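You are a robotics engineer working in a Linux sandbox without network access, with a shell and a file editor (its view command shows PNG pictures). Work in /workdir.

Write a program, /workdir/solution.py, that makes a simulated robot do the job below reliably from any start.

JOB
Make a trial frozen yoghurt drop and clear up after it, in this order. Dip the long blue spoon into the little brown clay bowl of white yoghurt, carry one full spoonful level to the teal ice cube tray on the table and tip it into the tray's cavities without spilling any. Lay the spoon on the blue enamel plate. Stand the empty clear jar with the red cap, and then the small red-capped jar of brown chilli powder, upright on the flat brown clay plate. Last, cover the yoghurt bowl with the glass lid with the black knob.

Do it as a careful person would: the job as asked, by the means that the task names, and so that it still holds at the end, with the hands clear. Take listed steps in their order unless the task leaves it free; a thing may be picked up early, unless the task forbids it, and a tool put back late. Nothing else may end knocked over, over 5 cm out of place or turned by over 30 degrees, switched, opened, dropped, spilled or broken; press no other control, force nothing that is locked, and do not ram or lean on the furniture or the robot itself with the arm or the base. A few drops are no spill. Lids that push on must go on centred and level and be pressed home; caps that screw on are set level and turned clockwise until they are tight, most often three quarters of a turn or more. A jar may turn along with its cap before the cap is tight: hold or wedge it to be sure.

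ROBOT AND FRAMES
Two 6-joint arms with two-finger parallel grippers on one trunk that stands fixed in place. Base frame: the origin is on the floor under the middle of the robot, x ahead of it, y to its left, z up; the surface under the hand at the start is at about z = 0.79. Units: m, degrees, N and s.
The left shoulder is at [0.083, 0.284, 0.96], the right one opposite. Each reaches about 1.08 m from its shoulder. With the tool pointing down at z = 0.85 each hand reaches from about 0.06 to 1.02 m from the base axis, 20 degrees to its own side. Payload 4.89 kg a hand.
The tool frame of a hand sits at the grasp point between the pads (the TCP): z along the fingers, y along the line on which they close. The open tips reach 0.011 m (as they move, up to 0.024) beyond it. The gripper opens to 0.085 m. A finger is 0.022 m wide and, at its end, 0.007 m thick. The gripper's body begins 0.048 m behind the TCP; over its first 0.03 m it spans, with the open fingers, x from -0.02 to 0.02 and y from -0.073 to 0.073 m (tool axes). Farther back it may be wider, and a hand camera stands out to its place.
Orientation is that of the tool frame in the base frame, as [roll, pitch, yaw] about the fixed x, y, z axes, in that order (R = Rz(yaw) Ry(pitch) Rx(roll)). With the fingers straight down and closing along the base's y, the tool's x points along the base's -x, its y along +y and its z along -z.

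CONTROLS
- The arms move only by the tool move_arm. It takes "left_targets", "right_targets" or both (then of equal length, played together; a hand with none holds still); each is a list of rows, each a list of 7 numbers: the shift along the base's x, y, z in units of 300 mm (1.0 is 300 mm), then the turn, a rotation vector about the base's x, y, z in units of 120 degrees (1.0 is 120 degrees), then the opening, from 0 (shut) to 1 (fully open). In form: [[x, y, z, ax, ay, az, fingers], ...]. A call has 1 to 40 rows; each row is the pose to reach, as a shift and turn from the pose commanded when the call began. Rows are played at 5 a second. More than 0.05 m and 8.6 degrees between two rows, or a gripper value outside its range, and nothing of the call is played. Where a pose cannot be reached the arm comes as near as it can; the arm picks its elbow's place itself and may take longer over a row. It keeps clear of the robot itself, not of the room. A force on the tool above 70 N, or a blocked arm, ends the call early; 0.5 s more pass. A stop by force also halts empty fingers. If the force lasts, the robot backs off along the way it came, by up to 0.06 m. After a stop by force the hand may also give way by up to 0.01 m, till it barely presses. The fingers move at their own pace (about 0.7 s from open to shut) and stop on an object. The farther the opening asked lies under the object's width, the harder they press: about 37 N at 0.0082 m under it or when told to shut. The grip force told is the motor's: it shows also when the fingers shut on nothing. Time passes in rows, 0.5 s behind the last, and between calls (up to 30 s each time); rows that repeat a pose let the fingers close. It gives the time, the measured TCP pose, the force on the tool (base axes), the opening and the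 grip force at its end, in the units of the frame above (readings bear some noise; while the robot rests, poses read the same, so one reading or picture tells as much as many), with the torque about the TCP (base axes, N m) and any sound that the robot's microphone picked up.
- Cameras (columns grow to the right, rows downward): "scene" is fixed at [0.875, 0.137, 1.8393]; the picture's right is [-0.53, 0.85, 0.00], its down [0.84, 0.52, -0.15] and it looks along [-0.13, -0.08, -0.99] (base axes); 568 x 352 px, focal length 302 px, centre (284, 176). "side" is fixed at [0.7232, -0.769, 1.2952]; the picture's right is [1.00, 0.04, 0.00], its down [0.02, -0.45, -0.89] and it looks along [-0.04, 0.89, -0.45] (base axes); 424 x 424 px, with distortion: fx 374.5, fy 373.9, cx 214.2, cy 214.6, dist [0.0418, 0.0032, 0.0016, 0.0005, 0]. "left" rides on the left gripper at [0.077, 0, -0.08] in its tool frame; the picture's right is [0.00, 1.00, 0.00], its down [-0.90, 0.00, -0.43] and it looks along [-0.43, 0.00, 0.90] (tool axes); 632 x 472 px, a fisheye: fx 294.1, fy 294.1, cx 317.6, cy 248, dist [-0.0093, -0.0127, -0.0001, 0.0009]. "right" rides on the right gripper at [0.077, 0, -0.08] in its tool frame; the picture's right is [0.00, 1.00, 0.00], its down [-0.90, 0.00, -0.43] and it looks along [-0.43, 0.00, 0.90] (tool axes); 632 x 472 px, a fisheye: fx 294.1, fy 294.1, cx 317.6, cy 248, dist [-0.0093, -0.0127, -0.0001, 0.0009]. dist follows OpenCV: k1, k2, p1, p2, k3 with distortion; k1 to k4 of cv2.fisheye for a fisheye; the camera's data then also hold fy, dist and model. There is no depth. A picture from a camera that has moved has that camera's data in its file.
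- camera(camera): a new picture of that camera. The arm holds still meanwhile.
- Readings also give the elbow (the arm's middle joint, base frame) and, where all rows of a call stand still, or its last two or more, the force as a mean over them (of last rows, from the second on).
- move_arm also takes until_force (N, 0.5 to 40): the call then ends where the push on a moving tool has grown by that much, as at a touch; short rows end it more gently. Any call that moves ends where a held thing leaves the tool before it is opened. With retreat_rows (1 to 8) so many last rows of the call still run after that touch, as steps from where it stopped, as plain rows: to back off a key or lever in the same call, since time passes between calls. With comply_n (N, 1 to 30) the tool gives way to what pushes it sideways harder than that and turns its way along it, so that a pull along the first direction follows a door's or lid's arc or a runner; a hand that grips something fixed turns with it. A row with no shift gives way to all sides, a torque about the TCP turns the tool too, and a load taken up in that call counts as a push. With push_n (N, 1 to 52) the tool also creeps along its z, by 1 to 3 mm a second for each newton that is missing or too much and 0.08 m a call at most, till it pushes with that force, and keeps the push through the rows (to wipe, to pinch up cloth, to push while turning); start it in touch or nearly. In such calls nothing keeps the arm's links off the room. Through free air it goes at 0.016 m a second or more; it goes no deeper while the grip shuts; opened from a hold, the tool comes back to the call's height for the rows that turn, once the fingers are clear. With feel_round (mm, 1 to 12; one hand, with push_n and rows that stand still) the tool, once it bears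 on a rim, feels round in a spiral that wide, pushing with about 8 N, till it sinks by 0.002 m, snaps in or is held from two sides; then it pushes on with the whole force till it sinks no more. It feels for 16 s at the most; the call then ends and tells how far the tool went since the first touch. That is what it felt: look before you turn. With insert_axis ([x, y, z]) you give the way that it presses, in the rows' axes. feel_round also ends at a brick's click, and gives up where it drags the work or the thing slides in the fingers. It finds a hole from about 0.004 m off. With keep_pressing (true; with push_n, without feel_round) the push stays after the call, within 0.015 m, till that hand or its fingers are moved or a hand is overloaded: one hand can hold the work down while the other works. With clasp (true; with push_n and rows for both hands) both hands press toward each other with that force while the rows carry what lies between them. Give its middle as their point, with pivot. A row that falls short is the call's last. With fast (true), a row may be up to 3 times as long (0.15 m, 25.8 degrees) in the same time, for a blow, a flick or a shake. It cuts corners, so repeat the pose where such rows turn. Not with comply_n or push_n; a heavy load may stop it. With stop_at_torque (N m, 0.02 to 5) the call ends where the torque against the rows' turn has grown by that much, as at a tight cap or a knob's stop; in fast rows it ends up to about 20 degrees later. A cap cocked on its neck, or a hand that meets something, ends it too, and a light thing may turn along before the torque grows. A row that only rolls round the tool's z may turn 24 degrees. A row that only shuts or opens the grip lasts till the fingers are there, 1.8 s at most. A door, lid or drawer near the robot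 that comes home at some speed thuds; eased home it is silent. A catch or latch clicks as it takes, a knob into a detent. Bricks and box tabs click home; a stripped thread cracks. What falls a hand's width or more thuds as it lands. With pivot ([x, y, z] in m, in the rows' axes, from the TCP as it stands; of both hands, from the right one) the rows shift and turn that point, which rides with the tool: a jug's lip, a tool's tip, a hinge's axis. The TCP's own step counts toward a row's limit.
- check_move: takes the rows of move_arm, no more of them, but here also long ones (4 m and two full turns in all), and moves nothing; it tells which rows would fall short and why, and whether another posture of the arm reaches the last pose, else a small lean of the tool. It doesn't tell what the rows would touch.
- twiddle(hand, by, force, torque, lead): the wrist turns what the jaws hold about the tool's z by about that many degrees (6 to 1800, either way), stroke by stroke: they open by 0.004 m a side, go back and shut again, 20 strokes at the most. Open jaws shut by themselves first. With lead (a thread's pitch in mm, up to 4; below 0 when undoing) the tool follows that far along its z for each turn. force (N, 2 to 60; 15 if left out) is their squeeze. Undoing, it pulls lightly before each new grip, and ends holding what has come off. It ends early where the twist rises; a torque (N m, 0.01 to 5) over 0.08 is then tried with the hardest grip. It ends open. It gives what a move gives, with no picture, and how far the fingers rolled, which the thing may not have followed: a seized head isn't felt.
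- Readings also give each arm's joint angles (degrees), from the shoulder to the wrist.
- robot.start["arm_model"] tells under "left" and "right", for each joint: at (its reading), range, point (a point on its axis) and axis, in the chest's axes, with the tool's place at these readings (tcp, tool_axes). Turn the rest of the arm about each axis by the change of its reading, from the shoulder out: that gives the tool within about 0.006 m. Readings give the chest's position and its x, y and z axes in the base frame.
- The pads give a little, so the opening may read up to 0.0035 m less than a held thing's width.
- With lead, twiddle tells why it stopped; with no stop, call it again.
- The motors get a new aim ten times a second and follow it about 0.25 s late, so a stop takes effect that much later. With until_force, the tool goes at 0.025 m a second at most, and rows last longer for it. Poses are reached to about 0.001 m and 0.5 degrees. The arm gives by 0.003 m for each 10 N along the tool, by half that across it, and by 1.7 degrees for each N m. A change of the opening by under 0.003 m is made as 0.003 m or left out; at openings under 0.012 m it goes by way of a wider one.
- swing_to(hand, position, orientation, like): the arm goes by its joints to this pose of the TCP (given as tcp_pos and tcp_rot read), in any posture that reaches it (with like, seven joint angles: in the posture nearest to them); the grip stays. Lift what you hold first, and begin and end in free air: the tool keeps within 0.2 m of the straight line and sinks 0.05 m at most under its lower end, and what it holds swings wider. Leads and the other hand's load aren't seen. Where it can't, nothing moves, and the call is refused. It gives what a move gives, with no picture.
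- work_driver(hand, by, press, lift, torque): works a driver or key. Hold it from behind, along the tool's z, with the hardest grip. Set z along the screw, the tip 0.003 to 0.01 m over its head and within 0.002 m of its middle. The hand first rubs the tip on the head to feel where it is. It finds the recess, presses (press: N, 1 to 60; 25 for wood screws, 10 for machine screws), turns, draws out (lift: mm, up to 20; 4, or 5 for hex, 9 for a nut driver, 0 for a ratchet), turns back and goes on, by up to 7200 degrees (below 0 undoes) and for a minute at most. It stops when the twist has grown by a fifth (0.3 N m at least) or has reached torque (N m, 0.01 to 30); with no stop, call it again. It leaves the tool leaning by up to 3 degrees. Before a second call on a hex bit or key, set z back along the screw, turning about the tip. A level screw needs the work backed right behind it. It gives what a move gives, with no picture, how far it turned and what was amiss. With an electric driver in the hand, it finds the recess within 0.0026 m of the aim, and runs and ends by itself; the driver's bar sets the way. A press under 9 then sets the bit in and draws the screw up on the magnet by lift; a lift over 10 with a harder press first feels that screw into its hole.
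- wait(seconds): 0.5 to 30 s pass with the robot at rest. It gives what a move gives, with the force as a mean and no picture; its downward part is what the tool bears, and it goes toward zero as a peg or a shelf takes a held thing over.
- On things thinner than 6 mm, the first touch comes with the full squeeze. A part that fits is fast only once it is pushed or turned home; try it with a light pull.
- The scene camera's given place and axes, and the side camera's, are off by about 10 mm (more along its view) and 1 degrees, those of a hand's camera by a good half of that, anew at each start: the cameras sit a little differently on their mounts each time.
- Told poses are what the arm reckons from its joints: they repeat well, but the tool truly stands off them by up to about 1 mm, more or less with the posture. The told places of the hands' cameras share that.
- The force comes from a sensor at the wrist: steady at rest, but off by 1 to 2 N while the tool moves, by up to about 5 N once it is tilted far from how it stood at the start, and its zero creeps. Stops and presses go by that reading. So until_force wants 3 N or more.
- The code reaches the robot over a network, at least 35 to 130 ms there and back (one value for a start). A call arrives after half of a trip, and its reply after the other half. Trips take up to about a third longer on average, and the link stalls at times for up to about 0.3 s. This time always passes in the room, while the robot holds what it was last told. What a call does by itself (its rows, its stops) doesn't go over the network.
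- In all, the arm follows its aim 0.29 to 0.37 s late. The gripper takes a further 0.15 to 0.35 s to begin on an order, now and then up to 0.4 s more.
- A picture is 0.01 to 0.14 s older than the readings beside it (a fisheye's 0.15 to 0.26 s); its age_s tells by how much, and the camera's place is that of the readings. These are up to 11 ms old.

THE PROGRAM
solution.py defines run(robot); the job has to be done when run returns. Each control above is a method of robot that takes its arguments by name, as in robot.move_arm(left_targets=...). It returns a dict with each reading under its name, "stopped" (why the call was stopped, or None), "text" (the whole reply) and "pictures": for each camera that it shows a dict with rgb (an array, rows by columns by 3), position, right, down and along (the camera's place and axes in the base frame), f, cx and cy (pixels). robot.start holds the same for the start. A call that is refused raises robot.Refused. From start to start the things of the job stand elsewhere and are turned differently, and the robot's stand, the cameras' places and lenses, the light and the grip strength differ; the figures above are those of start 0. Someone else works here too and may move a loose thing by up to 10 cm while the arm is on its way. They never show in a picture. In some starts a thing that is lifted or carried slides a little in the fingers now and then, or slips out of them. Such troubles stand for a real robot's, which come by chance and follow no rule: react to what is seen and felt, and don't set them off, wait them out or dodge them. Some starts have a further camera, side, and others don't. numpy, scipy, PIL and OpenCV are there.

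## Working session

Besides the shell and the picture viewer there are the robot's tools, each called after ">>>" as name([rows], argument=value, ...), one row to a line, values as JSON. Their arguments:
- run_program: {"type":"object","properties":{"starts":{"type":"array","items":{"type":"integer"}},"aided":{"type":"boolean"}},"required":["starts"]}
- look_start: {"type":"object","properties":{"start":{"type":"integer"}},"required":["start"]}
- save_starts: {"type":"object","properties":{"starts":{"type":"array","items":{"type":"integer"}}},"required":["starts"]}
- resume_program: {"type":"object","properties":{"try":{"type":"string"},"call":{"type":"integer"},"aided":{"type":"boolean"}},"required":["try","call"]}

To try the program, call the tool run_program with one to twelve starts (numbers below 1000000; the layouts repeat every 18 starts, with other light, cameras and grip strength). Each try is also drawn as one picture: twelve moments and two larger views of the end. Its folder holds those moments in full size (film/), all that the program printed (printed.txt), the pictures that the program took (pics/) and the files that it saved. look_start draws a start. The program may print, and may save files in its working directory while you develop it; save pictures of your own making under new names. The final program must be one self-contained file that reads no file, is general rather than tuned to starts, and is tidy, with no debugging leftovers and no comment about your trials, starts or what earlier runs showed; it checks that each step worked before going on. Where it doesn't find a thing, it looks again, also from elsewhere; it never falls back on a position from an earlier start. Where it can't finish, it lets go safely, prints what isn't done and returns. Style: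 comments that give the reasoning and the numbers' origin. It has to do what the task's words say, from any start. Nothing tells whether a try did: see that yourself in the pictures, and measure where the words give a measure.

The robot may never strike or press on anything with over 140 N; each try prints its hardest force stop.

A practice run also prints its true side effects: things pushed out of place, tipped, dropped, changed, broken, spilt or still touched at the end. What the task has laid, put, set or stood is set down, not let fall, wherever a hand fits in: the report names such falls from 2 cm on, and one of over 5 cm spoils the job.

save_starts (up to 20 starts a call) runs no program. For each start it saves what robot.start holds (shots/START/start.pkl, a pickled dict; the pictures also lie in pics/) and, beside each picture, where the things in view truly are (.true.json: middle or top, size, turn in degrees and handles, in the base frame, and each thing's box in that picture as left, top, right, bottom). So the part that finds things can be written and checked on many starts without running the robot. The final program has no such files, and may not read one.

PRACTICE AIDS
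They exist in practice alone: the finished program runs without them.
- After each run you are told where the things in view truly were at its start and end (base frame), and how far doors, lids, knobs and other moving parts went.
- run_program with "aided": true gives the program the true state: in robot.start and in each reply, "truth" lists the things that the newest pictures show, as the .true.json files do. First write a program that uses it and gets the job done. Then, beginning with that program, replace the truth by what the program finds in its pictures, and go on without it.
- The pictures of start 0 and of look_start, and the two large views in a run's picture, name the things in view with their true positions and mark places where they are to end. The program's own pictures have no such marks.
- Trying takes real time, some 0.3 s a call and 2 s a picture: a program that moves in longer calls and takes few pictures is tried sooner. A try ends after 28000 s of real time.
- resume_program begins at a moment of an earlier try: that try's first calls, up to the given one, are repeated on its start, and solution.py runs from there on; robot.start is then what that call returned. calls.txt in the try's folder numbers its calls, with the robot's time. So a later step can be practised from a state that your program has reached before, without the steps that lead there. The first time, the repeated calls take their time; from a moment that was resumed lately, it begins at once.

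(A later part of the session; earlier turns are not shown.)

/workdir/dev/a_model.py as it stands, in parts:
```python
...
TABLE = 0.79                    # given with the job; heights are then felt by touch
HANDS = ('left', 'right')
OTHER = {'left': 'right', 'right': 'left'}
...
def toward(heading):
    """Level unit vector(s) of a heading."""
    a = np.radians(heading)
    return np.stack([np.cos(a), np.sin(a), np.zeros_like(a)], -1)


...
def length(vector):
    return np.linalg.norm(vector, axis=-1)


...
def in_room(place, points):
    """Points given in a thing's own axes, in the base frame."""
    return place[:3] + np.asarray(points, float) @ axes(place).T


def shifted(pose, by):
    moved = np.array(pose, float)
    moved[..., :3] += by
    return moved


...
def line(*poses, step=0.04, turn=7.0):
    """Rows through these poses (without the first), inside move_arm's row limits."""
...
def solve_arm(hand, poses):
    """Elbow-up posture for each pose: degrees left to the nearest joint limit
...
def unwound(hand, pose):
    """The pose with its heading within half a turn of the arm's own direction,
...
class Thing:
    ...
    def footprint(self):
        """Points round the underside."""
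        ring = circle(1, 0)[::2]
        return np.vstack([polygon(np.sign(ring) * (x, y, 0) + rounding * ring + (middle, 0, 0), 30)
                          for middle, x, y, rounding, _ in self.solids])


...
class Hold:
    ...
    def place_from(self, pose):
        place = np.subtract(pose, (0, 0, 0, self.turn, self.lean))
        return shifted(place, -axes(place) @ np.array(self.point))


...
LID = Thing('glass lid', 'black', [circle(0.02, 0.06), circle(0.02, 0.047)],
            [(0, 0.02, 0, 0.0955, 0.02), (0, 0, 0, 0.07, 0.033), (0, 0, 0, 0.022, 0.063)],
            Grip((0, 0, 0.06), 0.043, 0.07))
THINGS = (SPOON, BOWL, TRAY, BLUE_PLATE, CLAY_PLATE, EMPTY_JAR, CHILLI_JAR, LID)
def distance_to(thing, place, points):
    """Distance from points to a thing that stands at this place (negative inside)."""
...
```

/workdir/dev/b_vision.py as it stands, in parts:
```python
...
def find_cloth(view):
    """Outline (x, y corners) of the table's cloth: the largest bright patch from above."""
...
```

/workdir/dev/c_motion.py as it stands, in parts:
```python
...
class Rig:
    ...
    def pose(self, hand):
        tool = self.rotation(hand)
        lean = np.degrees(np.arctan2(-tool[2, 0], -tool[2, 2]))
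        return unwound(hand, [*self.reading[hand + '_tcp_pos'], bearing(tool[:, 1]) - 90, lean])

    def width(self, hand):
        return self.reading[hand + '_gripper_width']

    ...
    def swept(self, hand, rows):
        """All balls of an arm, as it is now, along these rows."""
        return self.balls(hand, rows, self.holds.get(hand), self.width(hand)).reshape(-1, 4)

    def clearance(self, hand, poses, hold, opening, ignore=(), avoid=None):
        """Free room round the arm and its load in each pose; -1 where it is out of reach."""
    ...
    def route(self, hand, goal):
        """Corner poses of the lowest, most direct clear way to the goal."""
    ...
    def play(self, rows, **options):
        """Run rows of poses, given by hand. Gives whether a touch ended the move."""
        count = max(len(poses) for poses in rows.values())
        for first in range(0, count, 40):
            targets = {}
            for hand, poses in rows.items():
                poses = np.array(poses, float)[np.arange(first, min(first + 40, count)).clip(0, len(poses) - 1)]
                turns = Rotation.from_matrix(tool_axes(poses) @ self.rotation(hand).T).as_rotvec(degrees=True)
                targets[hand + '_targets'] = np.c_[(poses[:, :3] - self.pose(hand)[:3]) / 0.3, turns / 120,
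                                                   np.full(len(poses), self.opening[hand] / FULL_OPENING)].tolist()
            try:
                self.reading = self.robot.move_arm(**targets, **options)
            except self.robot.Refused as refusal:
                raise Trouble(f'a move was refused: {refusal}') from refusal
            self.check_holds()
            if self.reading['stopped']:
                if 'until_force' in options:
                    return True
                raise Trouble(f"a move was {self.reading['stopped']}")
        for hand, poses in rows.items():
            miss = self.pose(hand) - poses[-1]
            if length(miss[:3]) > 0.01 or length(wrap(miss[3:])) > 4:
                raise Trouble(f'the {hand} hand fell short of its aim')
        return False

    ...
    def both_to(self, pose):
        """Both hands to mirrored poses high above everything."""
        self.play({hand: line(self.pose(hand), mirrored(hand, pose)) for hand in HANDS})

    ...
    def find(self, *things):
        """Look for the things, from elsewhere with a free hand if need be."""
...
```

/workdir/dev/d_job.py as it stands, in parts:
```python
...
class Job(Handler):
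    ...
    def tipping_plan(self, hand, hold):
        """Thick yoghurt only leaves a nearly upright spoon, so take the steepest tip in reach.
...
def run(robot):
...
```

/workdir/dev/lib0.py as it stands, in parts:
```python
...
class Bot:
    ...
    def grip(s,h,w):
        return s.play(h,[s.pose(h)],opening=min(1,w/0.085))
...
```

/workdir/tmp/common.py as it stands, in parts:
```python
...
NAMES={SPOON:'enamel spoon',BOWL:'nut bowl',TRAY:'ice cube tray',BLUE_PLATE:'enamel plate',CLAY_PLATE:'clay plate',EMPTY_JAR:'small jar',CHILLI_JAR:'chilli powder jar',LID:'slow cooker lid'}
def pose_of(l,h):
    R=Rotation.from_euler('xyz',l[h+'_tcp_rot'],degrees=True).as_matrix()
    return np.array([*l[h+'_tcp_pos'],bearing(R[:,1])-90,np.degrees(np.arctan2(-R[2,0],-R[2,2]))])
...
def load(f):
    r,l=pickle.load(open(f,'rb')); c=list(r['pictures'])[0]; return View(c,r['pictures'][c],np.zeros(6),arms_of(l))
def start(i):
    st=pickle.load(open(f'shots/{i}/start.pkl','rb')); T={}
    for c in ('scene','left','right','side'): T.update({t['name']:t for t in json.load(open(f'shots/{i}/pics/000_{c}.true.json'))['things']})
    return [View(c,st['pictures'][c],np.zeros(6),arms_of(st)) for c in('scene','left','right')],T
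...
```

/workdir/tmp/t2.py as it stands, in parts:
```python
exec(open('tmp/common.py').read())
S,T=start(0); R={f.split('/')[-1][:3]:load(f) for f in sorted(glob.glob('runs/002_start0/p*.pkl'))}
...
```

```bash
            yield np.array([[*point, heading, 0] for heading in range(0, 360, 20)]), 0.0

    def fetch(self, thing, serves):
        """Get the thing into a hand so that serves(hand, hold), and give that hand.
        Where one arm can't reach both ends, the thing changes hands by way of the table."""
        for _ in range(3):
            hand = next((h for h, hold in self.holds.items() if hold.thing is thing), None) or self.pick(thing, serves)
            hold = self.holds[hand]
            if serves(hand, hold):
                return hand
            takers = [(h, lean) for h in HANDS for lean in thing.grip.leans
                      if serves(h, Hold(thing, thing.grip.point, 0, lean))]
            if not takers:
                break
            # Aim well inside the taker's reach, on its line to where the thing is now.
            base, here = ARM_BASE[takers[0][0]], self.pose(hand)[:3]
            for spots in itertools.islice(self.free_spots(thing, base + 0.8 * toward(bearing(here - base))), 80):
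                pose = self.release_pose(hand, hold, spots)
                if pose is not None and any((h, other.lean) in takers
                                            for h, other in self.grips(thing, hold.place_from(pose))):
                    self.put(hand, lambda: spots)
                    break
            else:
                break
        raise Trouble(f'the {thing.name} cannot be brought where it is needed')


# ----------------------------------------------------------------- the job

SPOON_TIP = (0.1385, 0, 0)      # the front edge of the spoon's underside
SPOON_LIP = (0.1385, 0, 0.006)  # the edge that the yoghurt runs off
# The scoop, one row each: the tip's distance past the bowl's middle, its height over the table,
# and the spoon's downward slope. The tip follows the bowl's floor 3 mm above it, as flat as the
# handle over the near rim allows. It then rises briskly, as yoghurt drains off a slow spoon.
SCOOP = np.array([(-0.005, 0.047, 31), (-0.005, 0.032, 31), (-0.005, 0.02, 31), (-0.003, 0.011, 29.5),
                  (0.008, 0.009, 26), (0.022, 0.0095, 22), (0.034, 0.014, 17), (0.042, 0.021, 12.5),
                  (0.042, 0.055, 5), (0.04, 0.068, 0), (0.04, 0.068, 0)])
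FULL_SPOON = 0.028              # rim under yoghurt: 0.04 m goes with a heaped 21 ml
CAVITY_PITCH = 0.0353
PLATE_FLOOR = 0.007
JAR_GAP = 0.009


class Job(Handler):
    """The steps of the job; each ends with a check and may be called again after trouble."""

    def __init__(self, robot):
        super().__init__(robot)
        self.loaded = self.tipped = False

    # The yoghurt drop

    def scoop_rows(self, hold, heading):
        centre = self.places[BOWL][:3]
        places = [[*(centre + along * toward(heading) + (0, 0, z)), heading, -slope] for along, z, slope in SCOOP]
        return hold.pose_for(np.array(places), SPOON_TIP)

    def scoop_heading(self, hand, hold):
        """Preferably across the table, so that the other hand sees the spoon from the side."""
        for heading in sorted(range(-180, 180, 10), key=lambda h: abs(wrap(h - 70 * INWARD[hand]))):
            if self.clearance(hand, self.scoop_rows(hold, heading), hold, SPOON.grip.width, [BOWL]).min() > 0.012:
                return heading
        return None

    def tipping_rows(self, hold, along, heading, steepest):
        """Tip the spoon about its lip, which sinks to 11 mm above the tray's middle line."""
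        tray = self.places[TRAY]
        x, y, z = tray[:3] + along * toward(wrap(2 * tray[3]) / 2)
        places = [[x, y, z + max(0.043, 0.07 - 0.001 * slope), heading, -slope]
                  for slope in np.linspace(0, steepest, 16)]
        return hold.pose_for(np.array(places), SPOON_LIP)

    def tipping_plan(self, hand, hold):
        """Thick yoghurt only leaves a nearly upright spoon, so take the steepest tip in reach.
        It runs off both corners of the lip: set aslant over a crossing of the tray's ribs,
        each corner is over the middle of a cavity and far from the tray's edge."""
        headings = sorted(range(-180, 180, 5), key=lambda h: abs((h - self.places[TRAY][3]) % 90 - 45))
        for steepest, along in itertools.product((88, 84, 80, 75), CAVITY_PITCH * np.array([-0.5, 0.5, -1.5, 1.5])):
            for heading in headings:
                rows = self.tipping_rows(hold, along, heading, steepest)
                if (solve_arm(hand, np.vstack([rows, raised(rows[-1], 0.02)]))[0].min() > 3
                        and self.clearance(hand, rows, hold, SPOON.grip.width, [TRAY]).min() > ROOM):
                    return along, heading, steepest
        return None

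    def can_make_drop(self, hand, hold):
        return self.scoop_heading(hand, hold) is not None and self.tipping_plan(hand, hold) is not None

    def watch(self, worker, rows):
        """Bring the other hand's camera close to the spoon's bowl, clear of the rows to come."""
        hand, spoon = OTHER[worker], self.holds[worker].place_from(self.pose(worker))
        target = in_room(spoon, (0.11, 0, 0))
        options = np.array(list(itertools.product((0.09, 0.13, 0.18, 0.24), (0.07, 0.11, 0.16), range(0, 360, 10))))
        away, above, heading = options.T
        poses = unwound(hand, np.c_[target - away[:, None] * toward(heading) + above[:, None] * (0, 0, 1),
                                    heading, np.full(len(options), 20)])
        busy = self.swept(worker, np.vstack([self.pose(worker), rows]))
        room = self.clearance(hand, poses, None, FULL_OPENING, avoid=busy)
        cost = away + above + 0.12 * abs(toward(heading) @ toward(spoon[3]))       # near, and side-on
        self.opening[hand] = FULL_OPENING
        for index in [i for i in np.argsort(cost) if room[i] > ROOM][:6]:
            with contextlib.suppress(NoWay):
                return self.travel(hand, poses[index])
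        raise Trouble('the spoon cannot be watched from anywhere')

    def measure_spoon(self, hand):
        """Measure how the spoon really sits in the fingers: it may have slid or sagged."""
        hold, pose = self.holds[hand], self.pose(hand)

        def held(numbers):
            return Hold(SPOON, (numbers[0], 0, hold.point[2]), 0, numbers[1])

        fits = []
        for slide, sag in itertools.product((0, -0.015, 0.015), (0, 6, -6, 12, 18)):
            fits.append(fit(SPOON, [self.views[h] for h in HANDS], lambda n: held(n).place_from(pose),
                            (hold.point[0] + slide, hold.lean + sag)))
            if fits[-1][1] > SURE:
                break
        numbers, quality = max(fits, key=lambda item: item[1])
        if quality < LIKELY:
            raise Trouble('the spoon is not seen in the hand')
        self.holds[hand] = held(numbers)

    def spoon_load(self, hand):
        return covered_length(self.views[OTHER[hand]], self.holds[hand].place_from(self.pose(hand)))

    def scoop(self, hand):
        for _ in range(4):
            heading = self.scoop_heading(hand, self.holds[hand])
            if heading is None:
                raise Trouble('the spoon cannot get into the bowl')
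            rows = self.scoop_rows(self.holds[hand], heading)
            if length(self.pose(hand)[:3] - rows[-1, :3]) > 0.02:
                self.rest(OTHER[hand])
            self.travel(hand, rows[-1], step=0.03, turn=6)
            self.watch(hand, rows)
            if not self.has_stayed(BOWL, 0.012):
                self.find(BOWL)
                continue
            self.measure_spoon(hand)
            self.go(hand, self.scoop_rows(self.holds[hand], heading)[0], step=0.02)
            if not self.has_stayed(BOWL, 0.004):
                self.go(hand, rows[-1], step=0.02)
                continue
            self.measure_spoon(hand)
            self.play({hand: self.scoop_rows(self.holds[hand], heading)}, fast=True)
            self.glance(TRAY)
            self.measure_spoon(hand)
            if self.spoon_load(hand) >= FULL_SPOON:
                return
        raise Trouble('the spoon does not come up full')

    def carry_and_tip(self, hand):
        for _ in range(4):
            plan = self.tipping_plan(hand, self.holds[hand])
            if plan is None:
                raise Trouble('the spoon cannot be tipped over the tray')
            rows = self.tipping_rows(self.holds[hand], *plan)
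            try:
                self.travel(hand, rows[0], step=0.025, turn=5)
            except NoWay:
                self.rest(OTHER[hand])
                self.travel(hand, rows[0], step=0.025, turn=5)
            self.watch(hand, rows)
            if not self.has_stayed(TRAY, 0.012):
                self.find(TRAY)
                continue
            self.measure_spoon(hand)
            rows = self.tipping_rows(self.holds[hand], *plan)
            # Let it run off, then jog the last bead off the lip.
            down, up = rows[-1], raised(rows[-1], 0.02)
            self.tipped = True
            self.play({hand: [*rows, *[down] * 5, up, up, down, down, up, up, down, down]})
            self.play({hand: rows[::-1]})
            self.glance(TRAY)
            self.measure_spoon(hand)
            if self.spoon_load(hand) < 0.008:
                return
        raise Trouble('the yoghurt does not leave the spoon')

    def make_drop(self):
        if not self.holds:
            self.loaded = False
        hand = self.fetch(SPOON, self.can_make_drop)
        if not self.loaded:
            self.find(BOWL, TRAY)
            self.scoop(hand)
            self.loaded = True
        self.carry_and_tip(hand)
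        self.loaded = False

    # Clearing up

    def bring(self, thing, spots, support):
        self.find(support)
        hand = self.fetch(thing, lambda h, hold: self.release_pose(h, hold, spots(), support) is not None)
        self.rest(OTHER[hand])
        self.put(hand, spots, support)

    def spoon_spots(self):
        """The spoon is longer than the plate is wide: its bowl goes inside, its handle
        over the rim. Drawn back by 0.04 m, its centre of mass is over the plate's middle."""
        options = list(itertools.product((0.04, 0.05, 0.06, 0.075), range(0, 360, 5)))
        centre = self.places[BLUE_PLATE][:3] + (0, 0, 0.02)
        return (np.array([[*(centre - back * toward(heading)), heading, 0] for back, heading in options]),
                np.array([1000 * back for back, _ in options]))

    def lay_spoon(self):
        self.bring(SPOON, self.spoon_spots, BLUE_PLATE)

    def jar_spots(self, jar):
        """Both jars stand in a row through the plate's flat middle, the empty one on the far side."""
        centre = self.places[CLAY_PLATE][:3] + (0, 0, PLATE_FLOOR)
        if jar is EMPTY_JAR:
            base = min(ARM_BASE.values(), key=lambda point: length(point - centre))
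            points = [centre + (0.025 + JAR_GAP / 2) * toward(bearing(centre - base))]
        else:
            points = np.r_[self.places[EMPTY_JAR][:2], centre[2]] + circle(0.034 + 0.025 + JAR_GAP, 0)[::3]
            points = points[np.argsort(length(points - centre))[:7]]
        places = np.array([[*point, heading, 0] for point in points for heading in range(0, 360, 10)])
        return places, 2000 * length(places[:, :3] - centre)

    def stand_jar(self, jar):
        self.bring(jar, lambda: self.jar_spots(jar), CLAY_PLATE)
        self.find(jar, CLAY_PLATE)
        if length(self.places[jar][:2] - self.places[CLAY_PLATE][:2]) > 0.055:
            raise Trouble(f'the {jar.name} is not on the flat of the plate')

    def lid_spots(self):
        """The bowl's rim goes 11 mm up into the lid's dome."""
        centre = self.places[BOWL][:3] + (0, 0, 0.03)
        return np.array([[*centre, heading, 0] for heading in range(0, 360, 10)]), 0.0

    def cover_bowl(self):
        self.bring(LID, self.lid_spots, BOWL)
        self.find(LID)
        if length(self.places[LID][:2] - self.places[BOWL][:2]) > 0.012:
            raise Trouble('the lid is off the middle of the bowl')

    def clear_hands(self):
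        for hand in HANDS:
            self.rest(hand)


def run(robot):
    job = Job(robot)
    steps = [('find the things', job.survey),
             ('tip a spoonful of yoghurt into the tray', job.make_drop),
             ('lay the spoon on the enamel plate', job.lay_spoon),
             ('stand the empty jar on the clay plate', lambda: job.stand_jar(EMPTY_JAR)),
             ('stand the chilli jar on the clay plate', lambda: job.stand_jar(CHILLI_JAR)),
             ('cover the bowl with the lid', job.cover_bowl),
             ('take the hands away', job.clear_hands)]
    for name, step in steps:
        try:
            step()
        except Trouble as trouble:
            print(f'Trouble while trying to {name}: {trouble}.')
            return
    print('The job is done.')
E
python3 - <<'E'
s=open('/workdir/dev/a_model.py').read()
s=s.replace("import itertools\n","import contextlib\nimport itertools\n").replace("from scipy.spatial.transform","from scipy.spatial import cKDTree\nfrom scipy.spatial.transform")
s=s.replace('''it may be tried again."""
''','''it may be tried again."""


class NoWay(Trouble):
    """No clear way leads to a pose; nothing has moved."""
''')
open('/workdir/dev/a_model.py','w').write(s)
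s=open('/workdir/dev/c_motion.py').read()
s=s.replace("raise Trouble(f'no clear way","raise NoWay(f'no clear way").replace("contextlib.suppress(Trouble)","contextlib.suppress(NoWay)")
open('/workdir/dev/c_motion.py','w').write(s)
s=open('/workdir/dev/b_vision.py').read()
s=s.replace('''def candidates(thing, view, z, count=3):
    """Rough places where a patch''','''# Shares of a thing's visible outline that lie on edges of its colour. Other things may
# hide a part of it; a wrong place or a wrong thing rarely gets above a third.
SURE, LIKELY = 0.8, 0.5


def candidates(thing, view, z, cloth, count=3):
    """Rough places on the cloth where a patch''')
s=s.replace('''    places = []
    for _ in range(count):''','''    best *= cv2.fillConvexPoly(np.zeros(best.shape, np.uint8), ((cloth - WORK_AREA[::2]) / cell)[:, ::-1].astype(np.int32), 1)
    places = []
    for _ in range(count):''')
open('/workdir/dev/b_vision.py','w').write(s)
E
cat > dev/z_debug.py <<'E'


# ======== development logging (not part of the final program)
import pickle, time
np.set_printoptions(suppress=True, linewidth=200, precision=4)
_NAMES={SPOON:'enamel spoon',BOWL:'nut bowl',TRAY:'ice cube tray',BLUE_PLATE:'enamel plate',CLAY_PLATE:'clay plate',EMPTY_JAR:'small jar',CHILLI_JAR:'chilli powder jar',LID:'slow cooker lid'}
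_T={}; _N=[0]; _P={}; _Q=[]
class _Spy:
    def __init__(s,r): s.r=r; s.start=r.start; s.Refused=r.Refused
    def wait(s,**k): return s.r.wait(**k)
    def move_arm(s,**k):
        l=s.r.move_arm(**k)
        for h in HANDS:
            if h+'_targets' in k: print('  t',l['time'],h,len(k[h+'_targets']),l[h+'_tcp_pos'],l[h+'_tcp_rot'],'F',l[h+'_force'],'T',l[h+'_torque'],'w',l[h+'_gripper_width'],l[h+'_finger_force'],(l['stopped'] or '')[:150],*[x for x in l['text'].split('\n') if x.split(':')[0] not in l or 'sound' in x])
        return l
    def camera(s,camera):
        l=s.r.camera(camera=camera); _P[camera]=l['pictures'][camera]
        for t in l.get('truth') or []: _T[t['name']]=t
        return l
def _wrap(cls,name,after=None):
    f=getattr(cls,name)
    def g(self,*a,**k):
        if not after: print(name,*[x.name if isinstance(x,Thing) else x for x in a if isinstance(x,(Thing,str))])
        r=f(self,*a,**k)
        if after: after(self,r,*a)
        return r
    setattr(cls,name,g)
def _looked(self,r,*a):
    _N[0]+=1; print(' look',_N[0])
    if SAVE: pickle.dump(dict(pics={c:_P[c] for c in self.views},arms={h:(self.pose(h),self.width(h)) for h in HANDS},truth=dict(_T),mounts=self.mounts,cloth=self.cloth,time=self.reading['time'],
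        places={t.name:p for t,p in self.places.items()},holds={h:(o.thing.name,o.point,o.turn,o.lean) for h,o in self.holds.items()}),open('v%03d.pkl'%_N[0],'wb'))
_fit=fit
def fit(*a,**k):
    r=_fit(*a,**k); _Q.append(round(float(r[1]),2)); return r
def _rec(self,r,th):
    t=_T.get(_NAMES[th]); p=self.places.get(th)
    print('   see',th.name,r,p,_Q,'' if t is None or p is None else 'err %s yaw %.1f tilt %s z %s'%((1000*(p[:2]-t['centre'][:2])).round(1),wrap(2*(p[3]-t['yaw']))/2,t['tilt'],t['foot_top_z'])); _Q.clear()
def _ms(self,r,h):
    t=_T.get('enamel spoon'); print('   held',self.holds[h].point,self.holds[h].lean,self.holds[h].place_from(self.pose(h)),_Q,t and (t['centre'],t['yaw'],t['tilt'],t['foot_top_z'])); _Q.clear()
_wrap(Rig,'look',_looked); _wrap(Rig,'recognise',_rec); _wrap(Job,'measure_spoon',_ms); _wrap(Job,'spoon_load',lambda s,r,h:print('   load',r))
for _n in ('pick','put','close_on','let_go','fetch'): _wrap(Handler,_n)
for _n in ('scoop','carry_and_tip','watch'): _wrap(Job,_n)
_wrap(Rig,'survey',lambda s,r:print('mounts',s.mounts,'cloth',s.cloth.min(0),s.cloth.max(0)))
SAVE=True
_run=run
def run(robot):
    _run(_Spy(robot))
    for t in robot.camera(camera='scene').get('truth') or []: print(t)
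E
cat > mk.sh <<'E'
#!/bin/bash
cd /workdir; cat dev/a_model.py dev/b_vision.py dev/c_motion.py dev/d_job.py "$@" > solution.py
E
chmod +x mk.sh; ./mk.sh dev/z_debug.py; python3 -c "import solution"; wc solution.py
```

```text
 1246  7194 61053 solution.py
```

```bash
cd /workdir; wc -l dev/[a-d]_*.py; cat > tmp/mock.py <<'E'
exec(open('tmp/common.py').read()); exec(open('dev/c_motion.py').read()); exec(open('dev/d_job.py').read())
import sys
class Fake:
    class Refused(Exception): pass
    def __init__(s,i,seed):
        st=pickle.load(open(f'shots/{i}/start.pkl','rb')); s.S,T=start(i); s.l={k:v for k,v in st.items() if k!='pictures'}; s.start=dict(s.l); s.t=0
        s.T={th:np.array([*T[n]['centre'][:2],TABLE,T[n]['yaw'] if not th.is_round or th is LID else 0,0]) for th,n in NAMES.items()}; s.cloth=find_cloth(s.S[0]); s.note=''
        if seed:
            g=np.random.default_rng(seed*100+i); th=THINGS[g.integers(8)]
            for _ in range(200):
                p=shifted(s.T[th],g.uniform(0.04,0.1)*toward(g.uniform(0,360))); F=in_room(p,th.footprint())
                if min(distance_to(o,q,F).min() for o,q in s.T.items() if o is not th)>0.01 and min(cv2.pointPolygonTest(s.cloth,(float(f[0]),float(f[1])),True) for f in F)>0.02:
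                    s.note=f'{th.name} by {(p-s.T[th])[:2].round(2)}'; s.T[th]=p; break
    def wait(s,seconds): s.t+=seconds+0.6; s.l['stopped']=None; return dict(s.l)
    def move_arm(s,**k):
        s.l['stopped']=None; n=0
        for h in HANDS:
            if h+'_targets' not in k: continue
            r=np.array(k[h+'_targets']); n=len(r); assert n<=40
            f=3 if k.get('fast') else 1
            assert length(np.diff(np.vstack([[0,0,0],r[:,:3]]),axis=0)).max()*0.3<=0.05*f,'step'
            Rs=Rotation.from_rotvec(np.vstack([[0,0,0],r[:,3:6]])*120,degrees=True); assert np.degrees((Rs[1:]*Rs[:-1].inv()).magnitude()).max()<=8.6*f,'turn'
            s.l[h+'_tcp_pos']=list(np.array(s.l[h+'_tcp_pos'])+0.3*r[-1,:3]); s.l[h+'_tcp_rot']=(Rs[-1]*Rotation.from_euler('xyz',s.l[h+'_tcp_rot'],degrees=True)).as_euler('xyz',degrees=True)
            p=pose_of(s.l,h); assert solve_arm(h,p)[0]>-3,('reach',p)
            if r[-1,6]>0: s.l[h+'_gripper_width']=r[-1,6]*0.085
            elif h not in s.job.holds: s.l[h+'_gripper_width']=min([t for t in THINGS if t.grip],key=lambda t:length(in_room(s.T[t],t.grip.point)-p[:3])).grip.width; s.log.append(f'{h[0]}+{p.round(2)[[0,1,3,4]].tolist()}')
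            if h in s.job.holds:
                o=s.job.holds[h]; s.T[o.thing]=o.place_from(p)
                if 'until_force' in k and n>8: s.l['stopped']='touch'; s.l[h+'_tcp_pos'][2]+=0.015; s.T[o.thing][2]+=0.015; s.log.append(f'{h[0]}-{p.round(2)[[0,1,3]].tolist()}')
        s.t+=0.2*n+0.7; return dict(s.l)
RealJob=Job
class Job(RealJob):
    def __init__(s,r): super().__init__(r); r.job=s; r.log=[]
    def look(s,c=None): s.reading=s.robot.wait(0.8); return []
    def survey(s):
        for p in s.CALIBRATION+(s.REST,): s.both_to(p); s.look()
        s.cloth=s.robot.cloth; s.find(*THINGS)
    def recognise(s,t,*a): s.places[t]=s.robot.T[t].copy(); return True
    def measure_spoon(s,h): pass
    def spoon_load(s,h): return 0 if s.tipped else 0.04
    def tray_has_yoghurt(s,*a): return True
    def spoon_is_on_plate(s,*a): return True
    def carry_and_tip(s,h): s.robot.log.append(f'dip {s.pose(h)[3]:.0f} tip {np.round(s.tipping_plan(h,s.holds[h]),3).tolist()}'); super().carry_and_tip(h)
for seed in eval(sys.argv[1]):
  for i in eval(sys.argv[2]):
    r=Fake(i,seed); t=time.process_time(); print(seed,i,r.note,end=' '); run(r); print('    sim %.0f cpu %.0f'%(r.t,time.process_time()-t),*(r.log if len(sys.argv)>3 else [len(r.log)]),flush=True)
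E
timeout 570 python3 tmp/mock.py "[0]" "range(18)" v
```

```text
  276 dev/a_model.py
  303 dev/b_vision.py
  244 dev/c_motion.py
  375 dev/d_job.py
 1198 total
0 0  The job is done.
    sim 205 cpu 1 l+[0.72, -0.04, -90.0, -0.0] dip -70 tip [-0.018, -75.0, 88.0] l-[0.83, 0.07, -50.0] l+[0.88, -0.24, -40.0, 45.0] l-[1.0, 0.19, -10.0] l+[0.97, 0.39, 0.0, 15.0] l-[0.93, 0.21, -10.0] r+[0.42, 0.06, 51.0, -0.0] r-[0.7, 0.08, 80.0]
0 1  Trouble while trying to stand the chilli jar on the clay plate: no clear way for the left hand.
    sim 148 cpu 1 r+[0.67, -0.14, -90.0, -0.0] dip 70 tip [-0.053, 140.0, 75.0] r-[0.79, -0.19, 20.0] r+[0.83, -0.34, 10.0, 35.0] r-[0.95, 0.09, 30.0]
0 2  Trouble while trying to tip a spoonful of yoghurt into the tray: no clear way for the left hand.
    sim 26 cpu 0
0 3  The job is done.
    sim 200 cpu 1 l+[0.49, -0.1, 5.0, -0.0] dip -70 tip [-0.018, -60.0, 88.0] l-[0.8, 0.03, -30.0] l+[0.83, -0.24, -40.0, 35.0] l-[0.95, 0.19, -10.0] l+[0.92, 0.39, 0.0, -0.0] l-[0.88, 0.21, -10.0] l+[0.47, 0.06, -41.0, -0.0] l-[0.68, 0.12, -60.0]
0 4  Trouble while trying to cover the bowl with the lid: no clear way for the left hand.
    sim 171 cpu 1 l+[0.73, -0.03, -174.0, -0.0] dip -70 tip [-0.018, -55.0, 88.0] l-[0.89, 0.07, -25.0] l+[0.83, -0.19, -40.0, 25.0] l-[0.95, 0.24, -10.0] l+[0.92, 0.44, 0.0, -0.0] l-[0.88, 0.26, -10.0]
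0 5  Trouble while trying to cover the bowl with the lid: no clear way for the left hand.
    sim 167 cpu 1 l+[0.67, -0.04, -90.0, -0.0] dip -70 tip [-0.018, -60.0, 88.0] l-[0.8, 0.03, -30.0] l+[0.83, -0.24, -40.0, 35.0] l-[0.95, 0.19, -10.0] l+[0.92, 0.39, 0.0, -0.0] l-[0.88, 0.21, -10.0]
0 6  The job is done.
    sim 200 cpu 1 l+[0.67, -0.04, -90.0, -0.0] dip -70 tip [-0.018, -60.0, 88.0] l-[0.8, 0.03, -30.0] l+[0.83, -0.24, -40.0, 35.0] l-[0.95, 0.19, -10.0] l+[0.92, 0.39, 0.0, -0.0] l-[0.88, 0.21, -10.0] l+[0.34, 0.0, -54.0, -0.0] l-[0.66, 0.13, -30.0]
0 7  Trouble while trying to cover the bowl with the lid: no clear way for the left hand.
    sim 168 cpu 1 l+[0.53, -0.17, -92.0, -0.0] dip -70 tip [-0.018, -60.0, 88.0] l-[0.81, 0.04, -35.0] l+[0.83, -0.24, -40.0, 35.0] l-[0.95, 0.19, -10.0] l+[0.92, 0.39, 0.0, -0.0] l-[0.88, 0.21, -10.0]
0 8  Trouble while trying to cover the bowl with the lid: no clear way for the left hand.
    sim 167 cpu 1 l+[0.49, -0.11, 0.0, -0.0] dip -70 tip [-0.018, -60.0, 88.0] l-[0.8, 0.03, -30.0] l+[0.83, -0.24, -40.0, 35.0] l-[0.95, 0.19, -10.0] l+[0.92, 0.39, 0.0, -0.0] l-[0.88, 0.21, -10.0]
0 9  Trouble while trying to stand the empty jar on the clay plate: no clear way for the left hand.
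    sim 106 cpu 1 l+[0.67, -0.09, -90.0, -0.0] dip -70 tip [-0.018, -70.0, 88.0] l-[0.8, -0.02, -30.0]
0 10  Trouble while trying to stand the chilli jar on the clay plate: no clear way for the left hand.
    sim 147 cpu 1 r+[0.67, -0.14, -90.0, -0.0] dip 70 tip [-0.053, 140.0, 75.0] r-[0.79, -0.19, 20.0] r+[0.83, -0.34, 10.0, 35.0] r-[0.95, 0.09, 30.0]
0 11  The job is done.
    sim 206 cpu 1 l+[0.72, -0.04, -90.0, -0.0] dip -70 tip [-0.018, -75.0, 88.0] l-[0.84, 0.02, -25.0] l+[0.88, -0.24, -40.0, 45.0] l-[1.0, 0.19, -10.0] l+[0.97, 0.39, 0.0, 15.0] l-[0.93, 0.21, -10.0] r+[0.41, 0.11, 57.0, -0.0] r-[0.7, 0.08, 40.0]
0 12  Trouble while trying to cover the bowl with the lid: no clear way for the left hand.
    sim 167 cpu 1 l+[0.67, -0.04, -90.0, -0.0] dip -70 tip [-0.018, -60.0, 88.0] l-[0.8, 0.03, -30.0] l+[0.83, -0.24, -40.0, 35.0] l-[0.95, 0.19, -10.0] l+[0.92, 0.39, 0.0, -0.0] l-[0.88, 0.21, -10.0]
0 13  Trouble while trying to tip a spoonful of yoghurt into the tray: no clear way for the left hand.
    sim 26 cpu 0
0 14  The job is done.
    sim 201 cpu 1 l+[0.67, -0.04, -90.0, -0.0] dip -70 tip [-0.018, -60.0, 88.0] l-[0.8, 0.03, -30.0] l+[0.83, -0.24, -40.0, 35.0] l-[0.95, 0.19, -10.0] l+[0.92, 0.39, 0.0, -0.0] l-[0.88, 0.21, -10.0] l+[0.35, -0.03, -57.0, 0.0] l-[0.68, 0.11, -60.0]
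0 15  The job is done.
    sim 200 cpu 1 l+[0.45, -0.12, 2.0, -0.0] dip -70 tip [-0.018, -75.0, 88.0] l-[0.84, 0.02, -25.0] l+[0.88, -0.24, -40.0, 45.0] l-[1.0, 0.19, -10.0] l+[0.97, 0.39, 0.0, 15.0] l-[0.93, 0.21, -10.0] l+[0.46, 0.12, -39.0, -0.0] l-[0.69, 0.16, -30.0]
0 16  The job is done.
    sim 200 cpu 1 l+[0.67, -0.04, -90.0, -0.0] dip -70 tip [-0.018, -60.0, 88.0] l-[0.8, 0.03, -30.0] l+[0.83, -0.24, -40.0, 35.0] l-[0.95, 0.19, -10.0] l+[0.92, 0.39, 0.0, -0.0] l-[0.88, 0.21, -10.0] l+[0.41, -0.08, -57.0, 0.0] l-[0.66, 0.08, -30.0]
0 17  The job is done.
    sim 200 cpu 1 l+[0.67, -0.04, -90.0, -0.0] dip -70 tip [-0.018, -60.0, 88.0] l-[0.8, 0.03, -30.0] l+[0.83, -0.24, -40.0, 35.0] l-[0.95, 0.19, -10.0] l+[0.92, 0.39, 0.0, -0.0] l-[0.88, 0.21, -10.0] l+[0.4, -0.05, -58.0, -0.0] l-[0.69, 0.15, 10.0]
```

```bash
cd /workdir; python3 - <<'E'
s=open('tmp/mock.py').read()
s=s.replace("    def measure_spoon(s,h): pass","""    def route(s,h,g):
        try: return super().route(h,g)
        except NoWay:
            if len(sys.argv)>4:
                P=np.array([s.pose(h),unwound(h,g)]); o=s.swept(OTHER[h],s.pose(OTHER[h])); print('\\nNOWAY',h,P,s.clearance(h,P,s.holds.get(h),s.width(h)),s.clearance(h,P,s.holds.get(h),s.width(h),avoid=o),solve_arm(h,P)[0])
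                P[:,2]=max(1.0,P[:,2].max()); L=line(*P); print(s.clearance(h,L,s.holds.get(h),s.width(h),avoid=o).round(3),solve_arm(h,L)[0].round())
            raise
    def measure_spoon(s,h): pass""")
open('tmp/mock.py','w').write(s)
E
timeout 570 python3 tmp/mock.py "[0]" "[1,2,4,5,9,13]" v v; python3 - <<'E'
import pickle,numpy as np
for i in range(18):
    st=pickle.load(open(f'/workdir/shots/{i}/start.pkl','rb')); print(i,st['left_tcp_pos'],st['right_tcp_pos'],st['left_tcp_rot'],st['left_elbow'],st['right_elbow'],st['chest position'])
E
```

```text
0 1  
NOWAY left [[  0.45     0.45     1.08   -20.      -0.    ]
 [  0.9019   0.29     0.9706   0.      15.    ]] [0.105  0.0364] [0.105  0.0364] [ 8.3419 43.5594]
[0.105 0.105 0.087 0.059 0.068 0.081 0.073 0.039 0.007 0.011 0.023 0.036] [13. 18. 23. 27. 32. 37. 41. 46. 51. 49. 40. 30.]
Trouble while trying to stand the chilli jar on the clay plate: no clear way for the left hand.
    sim 148 cpu 2 r+[0.67, -0.14, -90.0, -0.0] dip 70 tip [-0.053, 140.0, 75.0] r-[0.79, -0.19, 20.0] r+[0.83, -0.34, 10.0, 35.0] r-[0.95, 0.09, 30.0]
0 2  
NOWAY left [[   0.45      0.45      1.08    -20.       -0.    ]
 [   0.776    -0.1139    0.8838 -188.        0.    ]] [0.105  0.0643] [0.105  0.0643] [8.3419 9.0421]
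[ 0.105  0.105  0.105  0.105  0.105  0.105  0.105  0.105  0.105  0.105  0.105  0.105  0.105  0.105  0.105  0.105  0.105  0.105  0.105  0.105  0.105 -1.    -1.    -1.   ] [ 10.  12.  15.  17.  20.  22.  25.  28.  30.  33.  36.  39.  42.  45.  49.  51.  45.  39.  32.  24.  12. -14. -14. -14.]
Trouble while trying to tip a spoonful of yoghurt into the tray: no clear way for the left hand.
    sim 26 cpu 0
0 4  
NOWAY left [[  0.8833   0.2619   0.98   -10.      -0.    ]
 [  0.45     0.45     1.08   -20.       0.    ]] [0.0397 0.105 ] [0.0397 0.105 ] [23.6261  8.3419]
[0.105 0.105 0.105 0.105 0.105 0.105 0.105 0.105 0.105 0.105 0.105 0.105] [22. 35. 45. 50. 45. 39. 34. 29. 24. 19. 14.  8.]
Trouble while trying to cover the bowl with the lid: no clear way for the left hand.
    sim 171 cpu 1 l+[0.73, -0.03, -174.0, -0.0] dip -70 tip [-0.018, -55.0, 88.0] l-[0.89, 0.07, -25.0] l+[0.83, -0.19, -40.0, 25.0] l-[0.95, 0.24, -10.0] l+[0.92, 0.44, 0.0, -0.0] l-[0.88, 0.26, -10.0]
0 5  
NOWAY left [[  0.8829   0.2103   0.98   -10.       0.    ]
 [  0.45     0.45     1.08   -20.       0.    ]] [0.0397 0.105 ] [0.0397 0.105 ] [18.8011  8.3419]
[0.105 0.105 0.105 0.105 0.101 0.086 0.105 0.105 0.105 0.105 0.105 0.105 0.105] [16. 30. 41. 50. 47. 42. 37. 33. 28. 23. 18. 13.  8.]
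Trouble while trying to cover the bowl with the lid: no clear way for the left hand.
    sim 167 cpu 1 l+[0.67, -0.04, -90.0, -0.0] dip -70 tip [-0.018, -60.0, 88.0] l-[0.8, 0.03, -30.0] l+[0.83, -0.24, -40.0, 35.0] l-[0.95, 0.19, -10.0] l+[0.92, 0.39, 0.0, -0.0] l-[0.88, 0.21, -10.0]
0 9  
NOWAY left [[  0.7988  -0.02     0.9038 -30.      -0.    ]
 [  0.45     0.45     1.08   -20.       0.    ]] [0.0668 0.105 ] [0.0668 0.105 ] [24.1575  8.3419]
[0.105 0.105 0.105 0.105 0.105 0.105 0.105 0.105 0.105 0.105 0.105 0.105 0.105 0.105 0.105] [10. 26. 37. 47. 50. 45. 40. 36. 32. 27. 23. 19. 15. 12.  8.]
Trouble while trying to stand the empty jar on the clay plate: no clear way for the left hand.
    sim 106 cpu 1 l+[0.67, -0.09, -90.0, -0.0] dip -70 tip [-0.018, -70.0, 88.0] l-[0.8, -0.02, -30.0]
0 13  
NOWAY left [[  0.45     0.45     1.08   -20.      -0.    ]
 [  0.4485  -0.3029   0.8838  57.       0.    ]] [0.105  0.0815] [0.105 0.004] [ 8.3419 39.7455]
[ 0.105  0.105  0.105  0.105  0.105  0.105  0.105  0.105  0.105  0.105  0.105  0.105  0.105  0.105  0.105  0.097  0.055  0.014 -0.023] [ 8.  9. 10. 11. 13. 16. 19. 22. 25. 29. 33. 37. 41. 46. 50. 47. 38. 27. 12.]
Trouble while trying to tip a spoonful of yoghurt into the tray: no clear way for the left hand.
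    sim 26 cpu 0
0 [0.6187, 0.3788, 1.1161] [0.6116, -0.1668, 1.072] [180.0, -0.1, -180.0] [0.1131, 0.4219, 1.382] [0.1608, -0.3919, 1.3719] [-0.0, 0.0, 0.9599]
1 [0.6423, 0.2653, 1.0876] [0.5164, -0.2176, 1.0817] [-180.0, -0.1, -180.0] [0.158, 0.41, 1.3741] [0.053, -0.4141, 1.385] [-0.0002, -0.0001, 0.9599]
2 [0.6233, 0.356, 1.1347] [0.5429, -0.14, 1.0912] [179.9, 0.0, -179.9] [0.1189, 0.4201, 1.3811] [0.1079, -0.3989, 1.382] [-0.0, 0.0002, 0.9599]
3 [0.6241, 0.4207, 1.0817] [0.6452, -0.1245, 1.0327] [180.0, 0.0, 180.0] [0.12, 0.4268, 1.3809] [0.2108, -0.3719, 1.3539] [0.0001, 0.0001, 0.96]
4 [0.4625, 0.3818, 1.0975] [0.6272, -0.1769, 1.0373] [-180.0, 0.0, -180.0] [-0.0442, 0.387, 1.3711] [0.1769, -0.3911, 1.368] [0.0001, 0.0001, 0.9598]
5 [0.5243, 0.3414, 1.0602] [0.5842, -0.1363, 1.0829] [-180.0, 0.0, -180.0] [0.029, 0.4091, 1.3841] [0.1469, -0.3889, 1.3749] [-0.0, 0.0001, 0.9601]
6 [0.6756, 0.3466, 1.0507] [0.5341, -0.1699, 1.0748] [-180.0, 0.0, 180.0] [0.1811, 0.4249, 1.3681] [0.0899, -0.4062, 1.3841] [-0.0001, 0.0001, 0.9599]
7 [0.6792, 0.3312, 1.0453] [0.5384, -0.1573, 1.1344] [180.0, 0.0, 180.0] [0.187, 0.4221, 1.3659] [0.0941, -0.4039, 1.3831] [-0.0001, 0.0, 0.96]
8 [0.6279, 0.3182, 1.1144] [0.5498, -0.1081, 1.1008] [-180.0, 0.0, 180.0] [0.1301, 0.4171, 1.3789] [0.1278, -0.3892, 1.3779] [-0.0, -0.0, 0.96]
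9 [0.6245, 0.3568, 1.0438] [0.5309, -0.1805, 1.0888] [180.0, 0.0, 180.0] [0.1309, 0.422, 1.3789] [0.08, -0.408, 1.384] [0.0, -0.0001, 0.9601]
10 [0.6392, 0.2587, 1.0919] [0.5006, -0.2511, 1.1331] [180.0, 0.0, -180.0] [0.1559, 0.4081, 1.3738] [0.0202, -0.4161, 1.3829] [-0.0001, 0.0, 0.9599]
11 [0.52, 0.3348, 1.1109] [0.6354, -0.1861, 1.0381] [180.0, -0.1, 179.9] [0.019, 0.4091, 1.383] [0.181, -0.3919, 1.3671] [-0.0, 0.0, 0.9599]
12 [0.5046, 0.2444, 1.1295] [0.6679, -0.243, 1.0545] [180.0, 0.1, 179.9] [0.0262, 0.4159, 1.3839] [0.1919, -0.4041, 1.364] [-0.0, 0.0002, 0.9599]
13 [0.5947, 0.3282, 1.0684] [0.5349, -0.1663, 1.089] [180.0, 0.1, 180.0] [0.101, 0.416, 1.3832] [0.0899, -0.405, 1.3841] [0.0, -0.0001, 0.96]
14 [0.4816, 0.2869, 1.1415] [0.5371, -0.1608, 1.0825] [180.0, 0.0, -180.0] [-0.011, 0.4128, 1.3792] [0.0961, -0.4041, 1.3831] [-0.0001, 0.0, 0.96]
15 [0.5418, 0.3033, 1.0973] [0.5421, -0.1416, 1.0969] [180.0, 0.0, 180.0] [0.0481, 0.413, 1.385] [0.1061, -0.399, 1.3819] [0.0, 0.0001, 0.96]
16 [0.5734, 0.3443, 1.0769] [0.5225, -0.2028, 1.0859] [-180.0, -0.1, 179.8] [0.076, 0.4153, 1.3852] [0.064, -0.412, 1.3849] [0.0, -0.0001, 0.9601]
17 [0.4961, 0.2605, 1.1054] [0.5447, -0.1302, 1.0455] [179.8, 0.0, 179.8] [0.0137, 0.416, 1.3832] [0.1227, -0.393, 1.38] [-0.0001, -0.0001, 0.96]
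```

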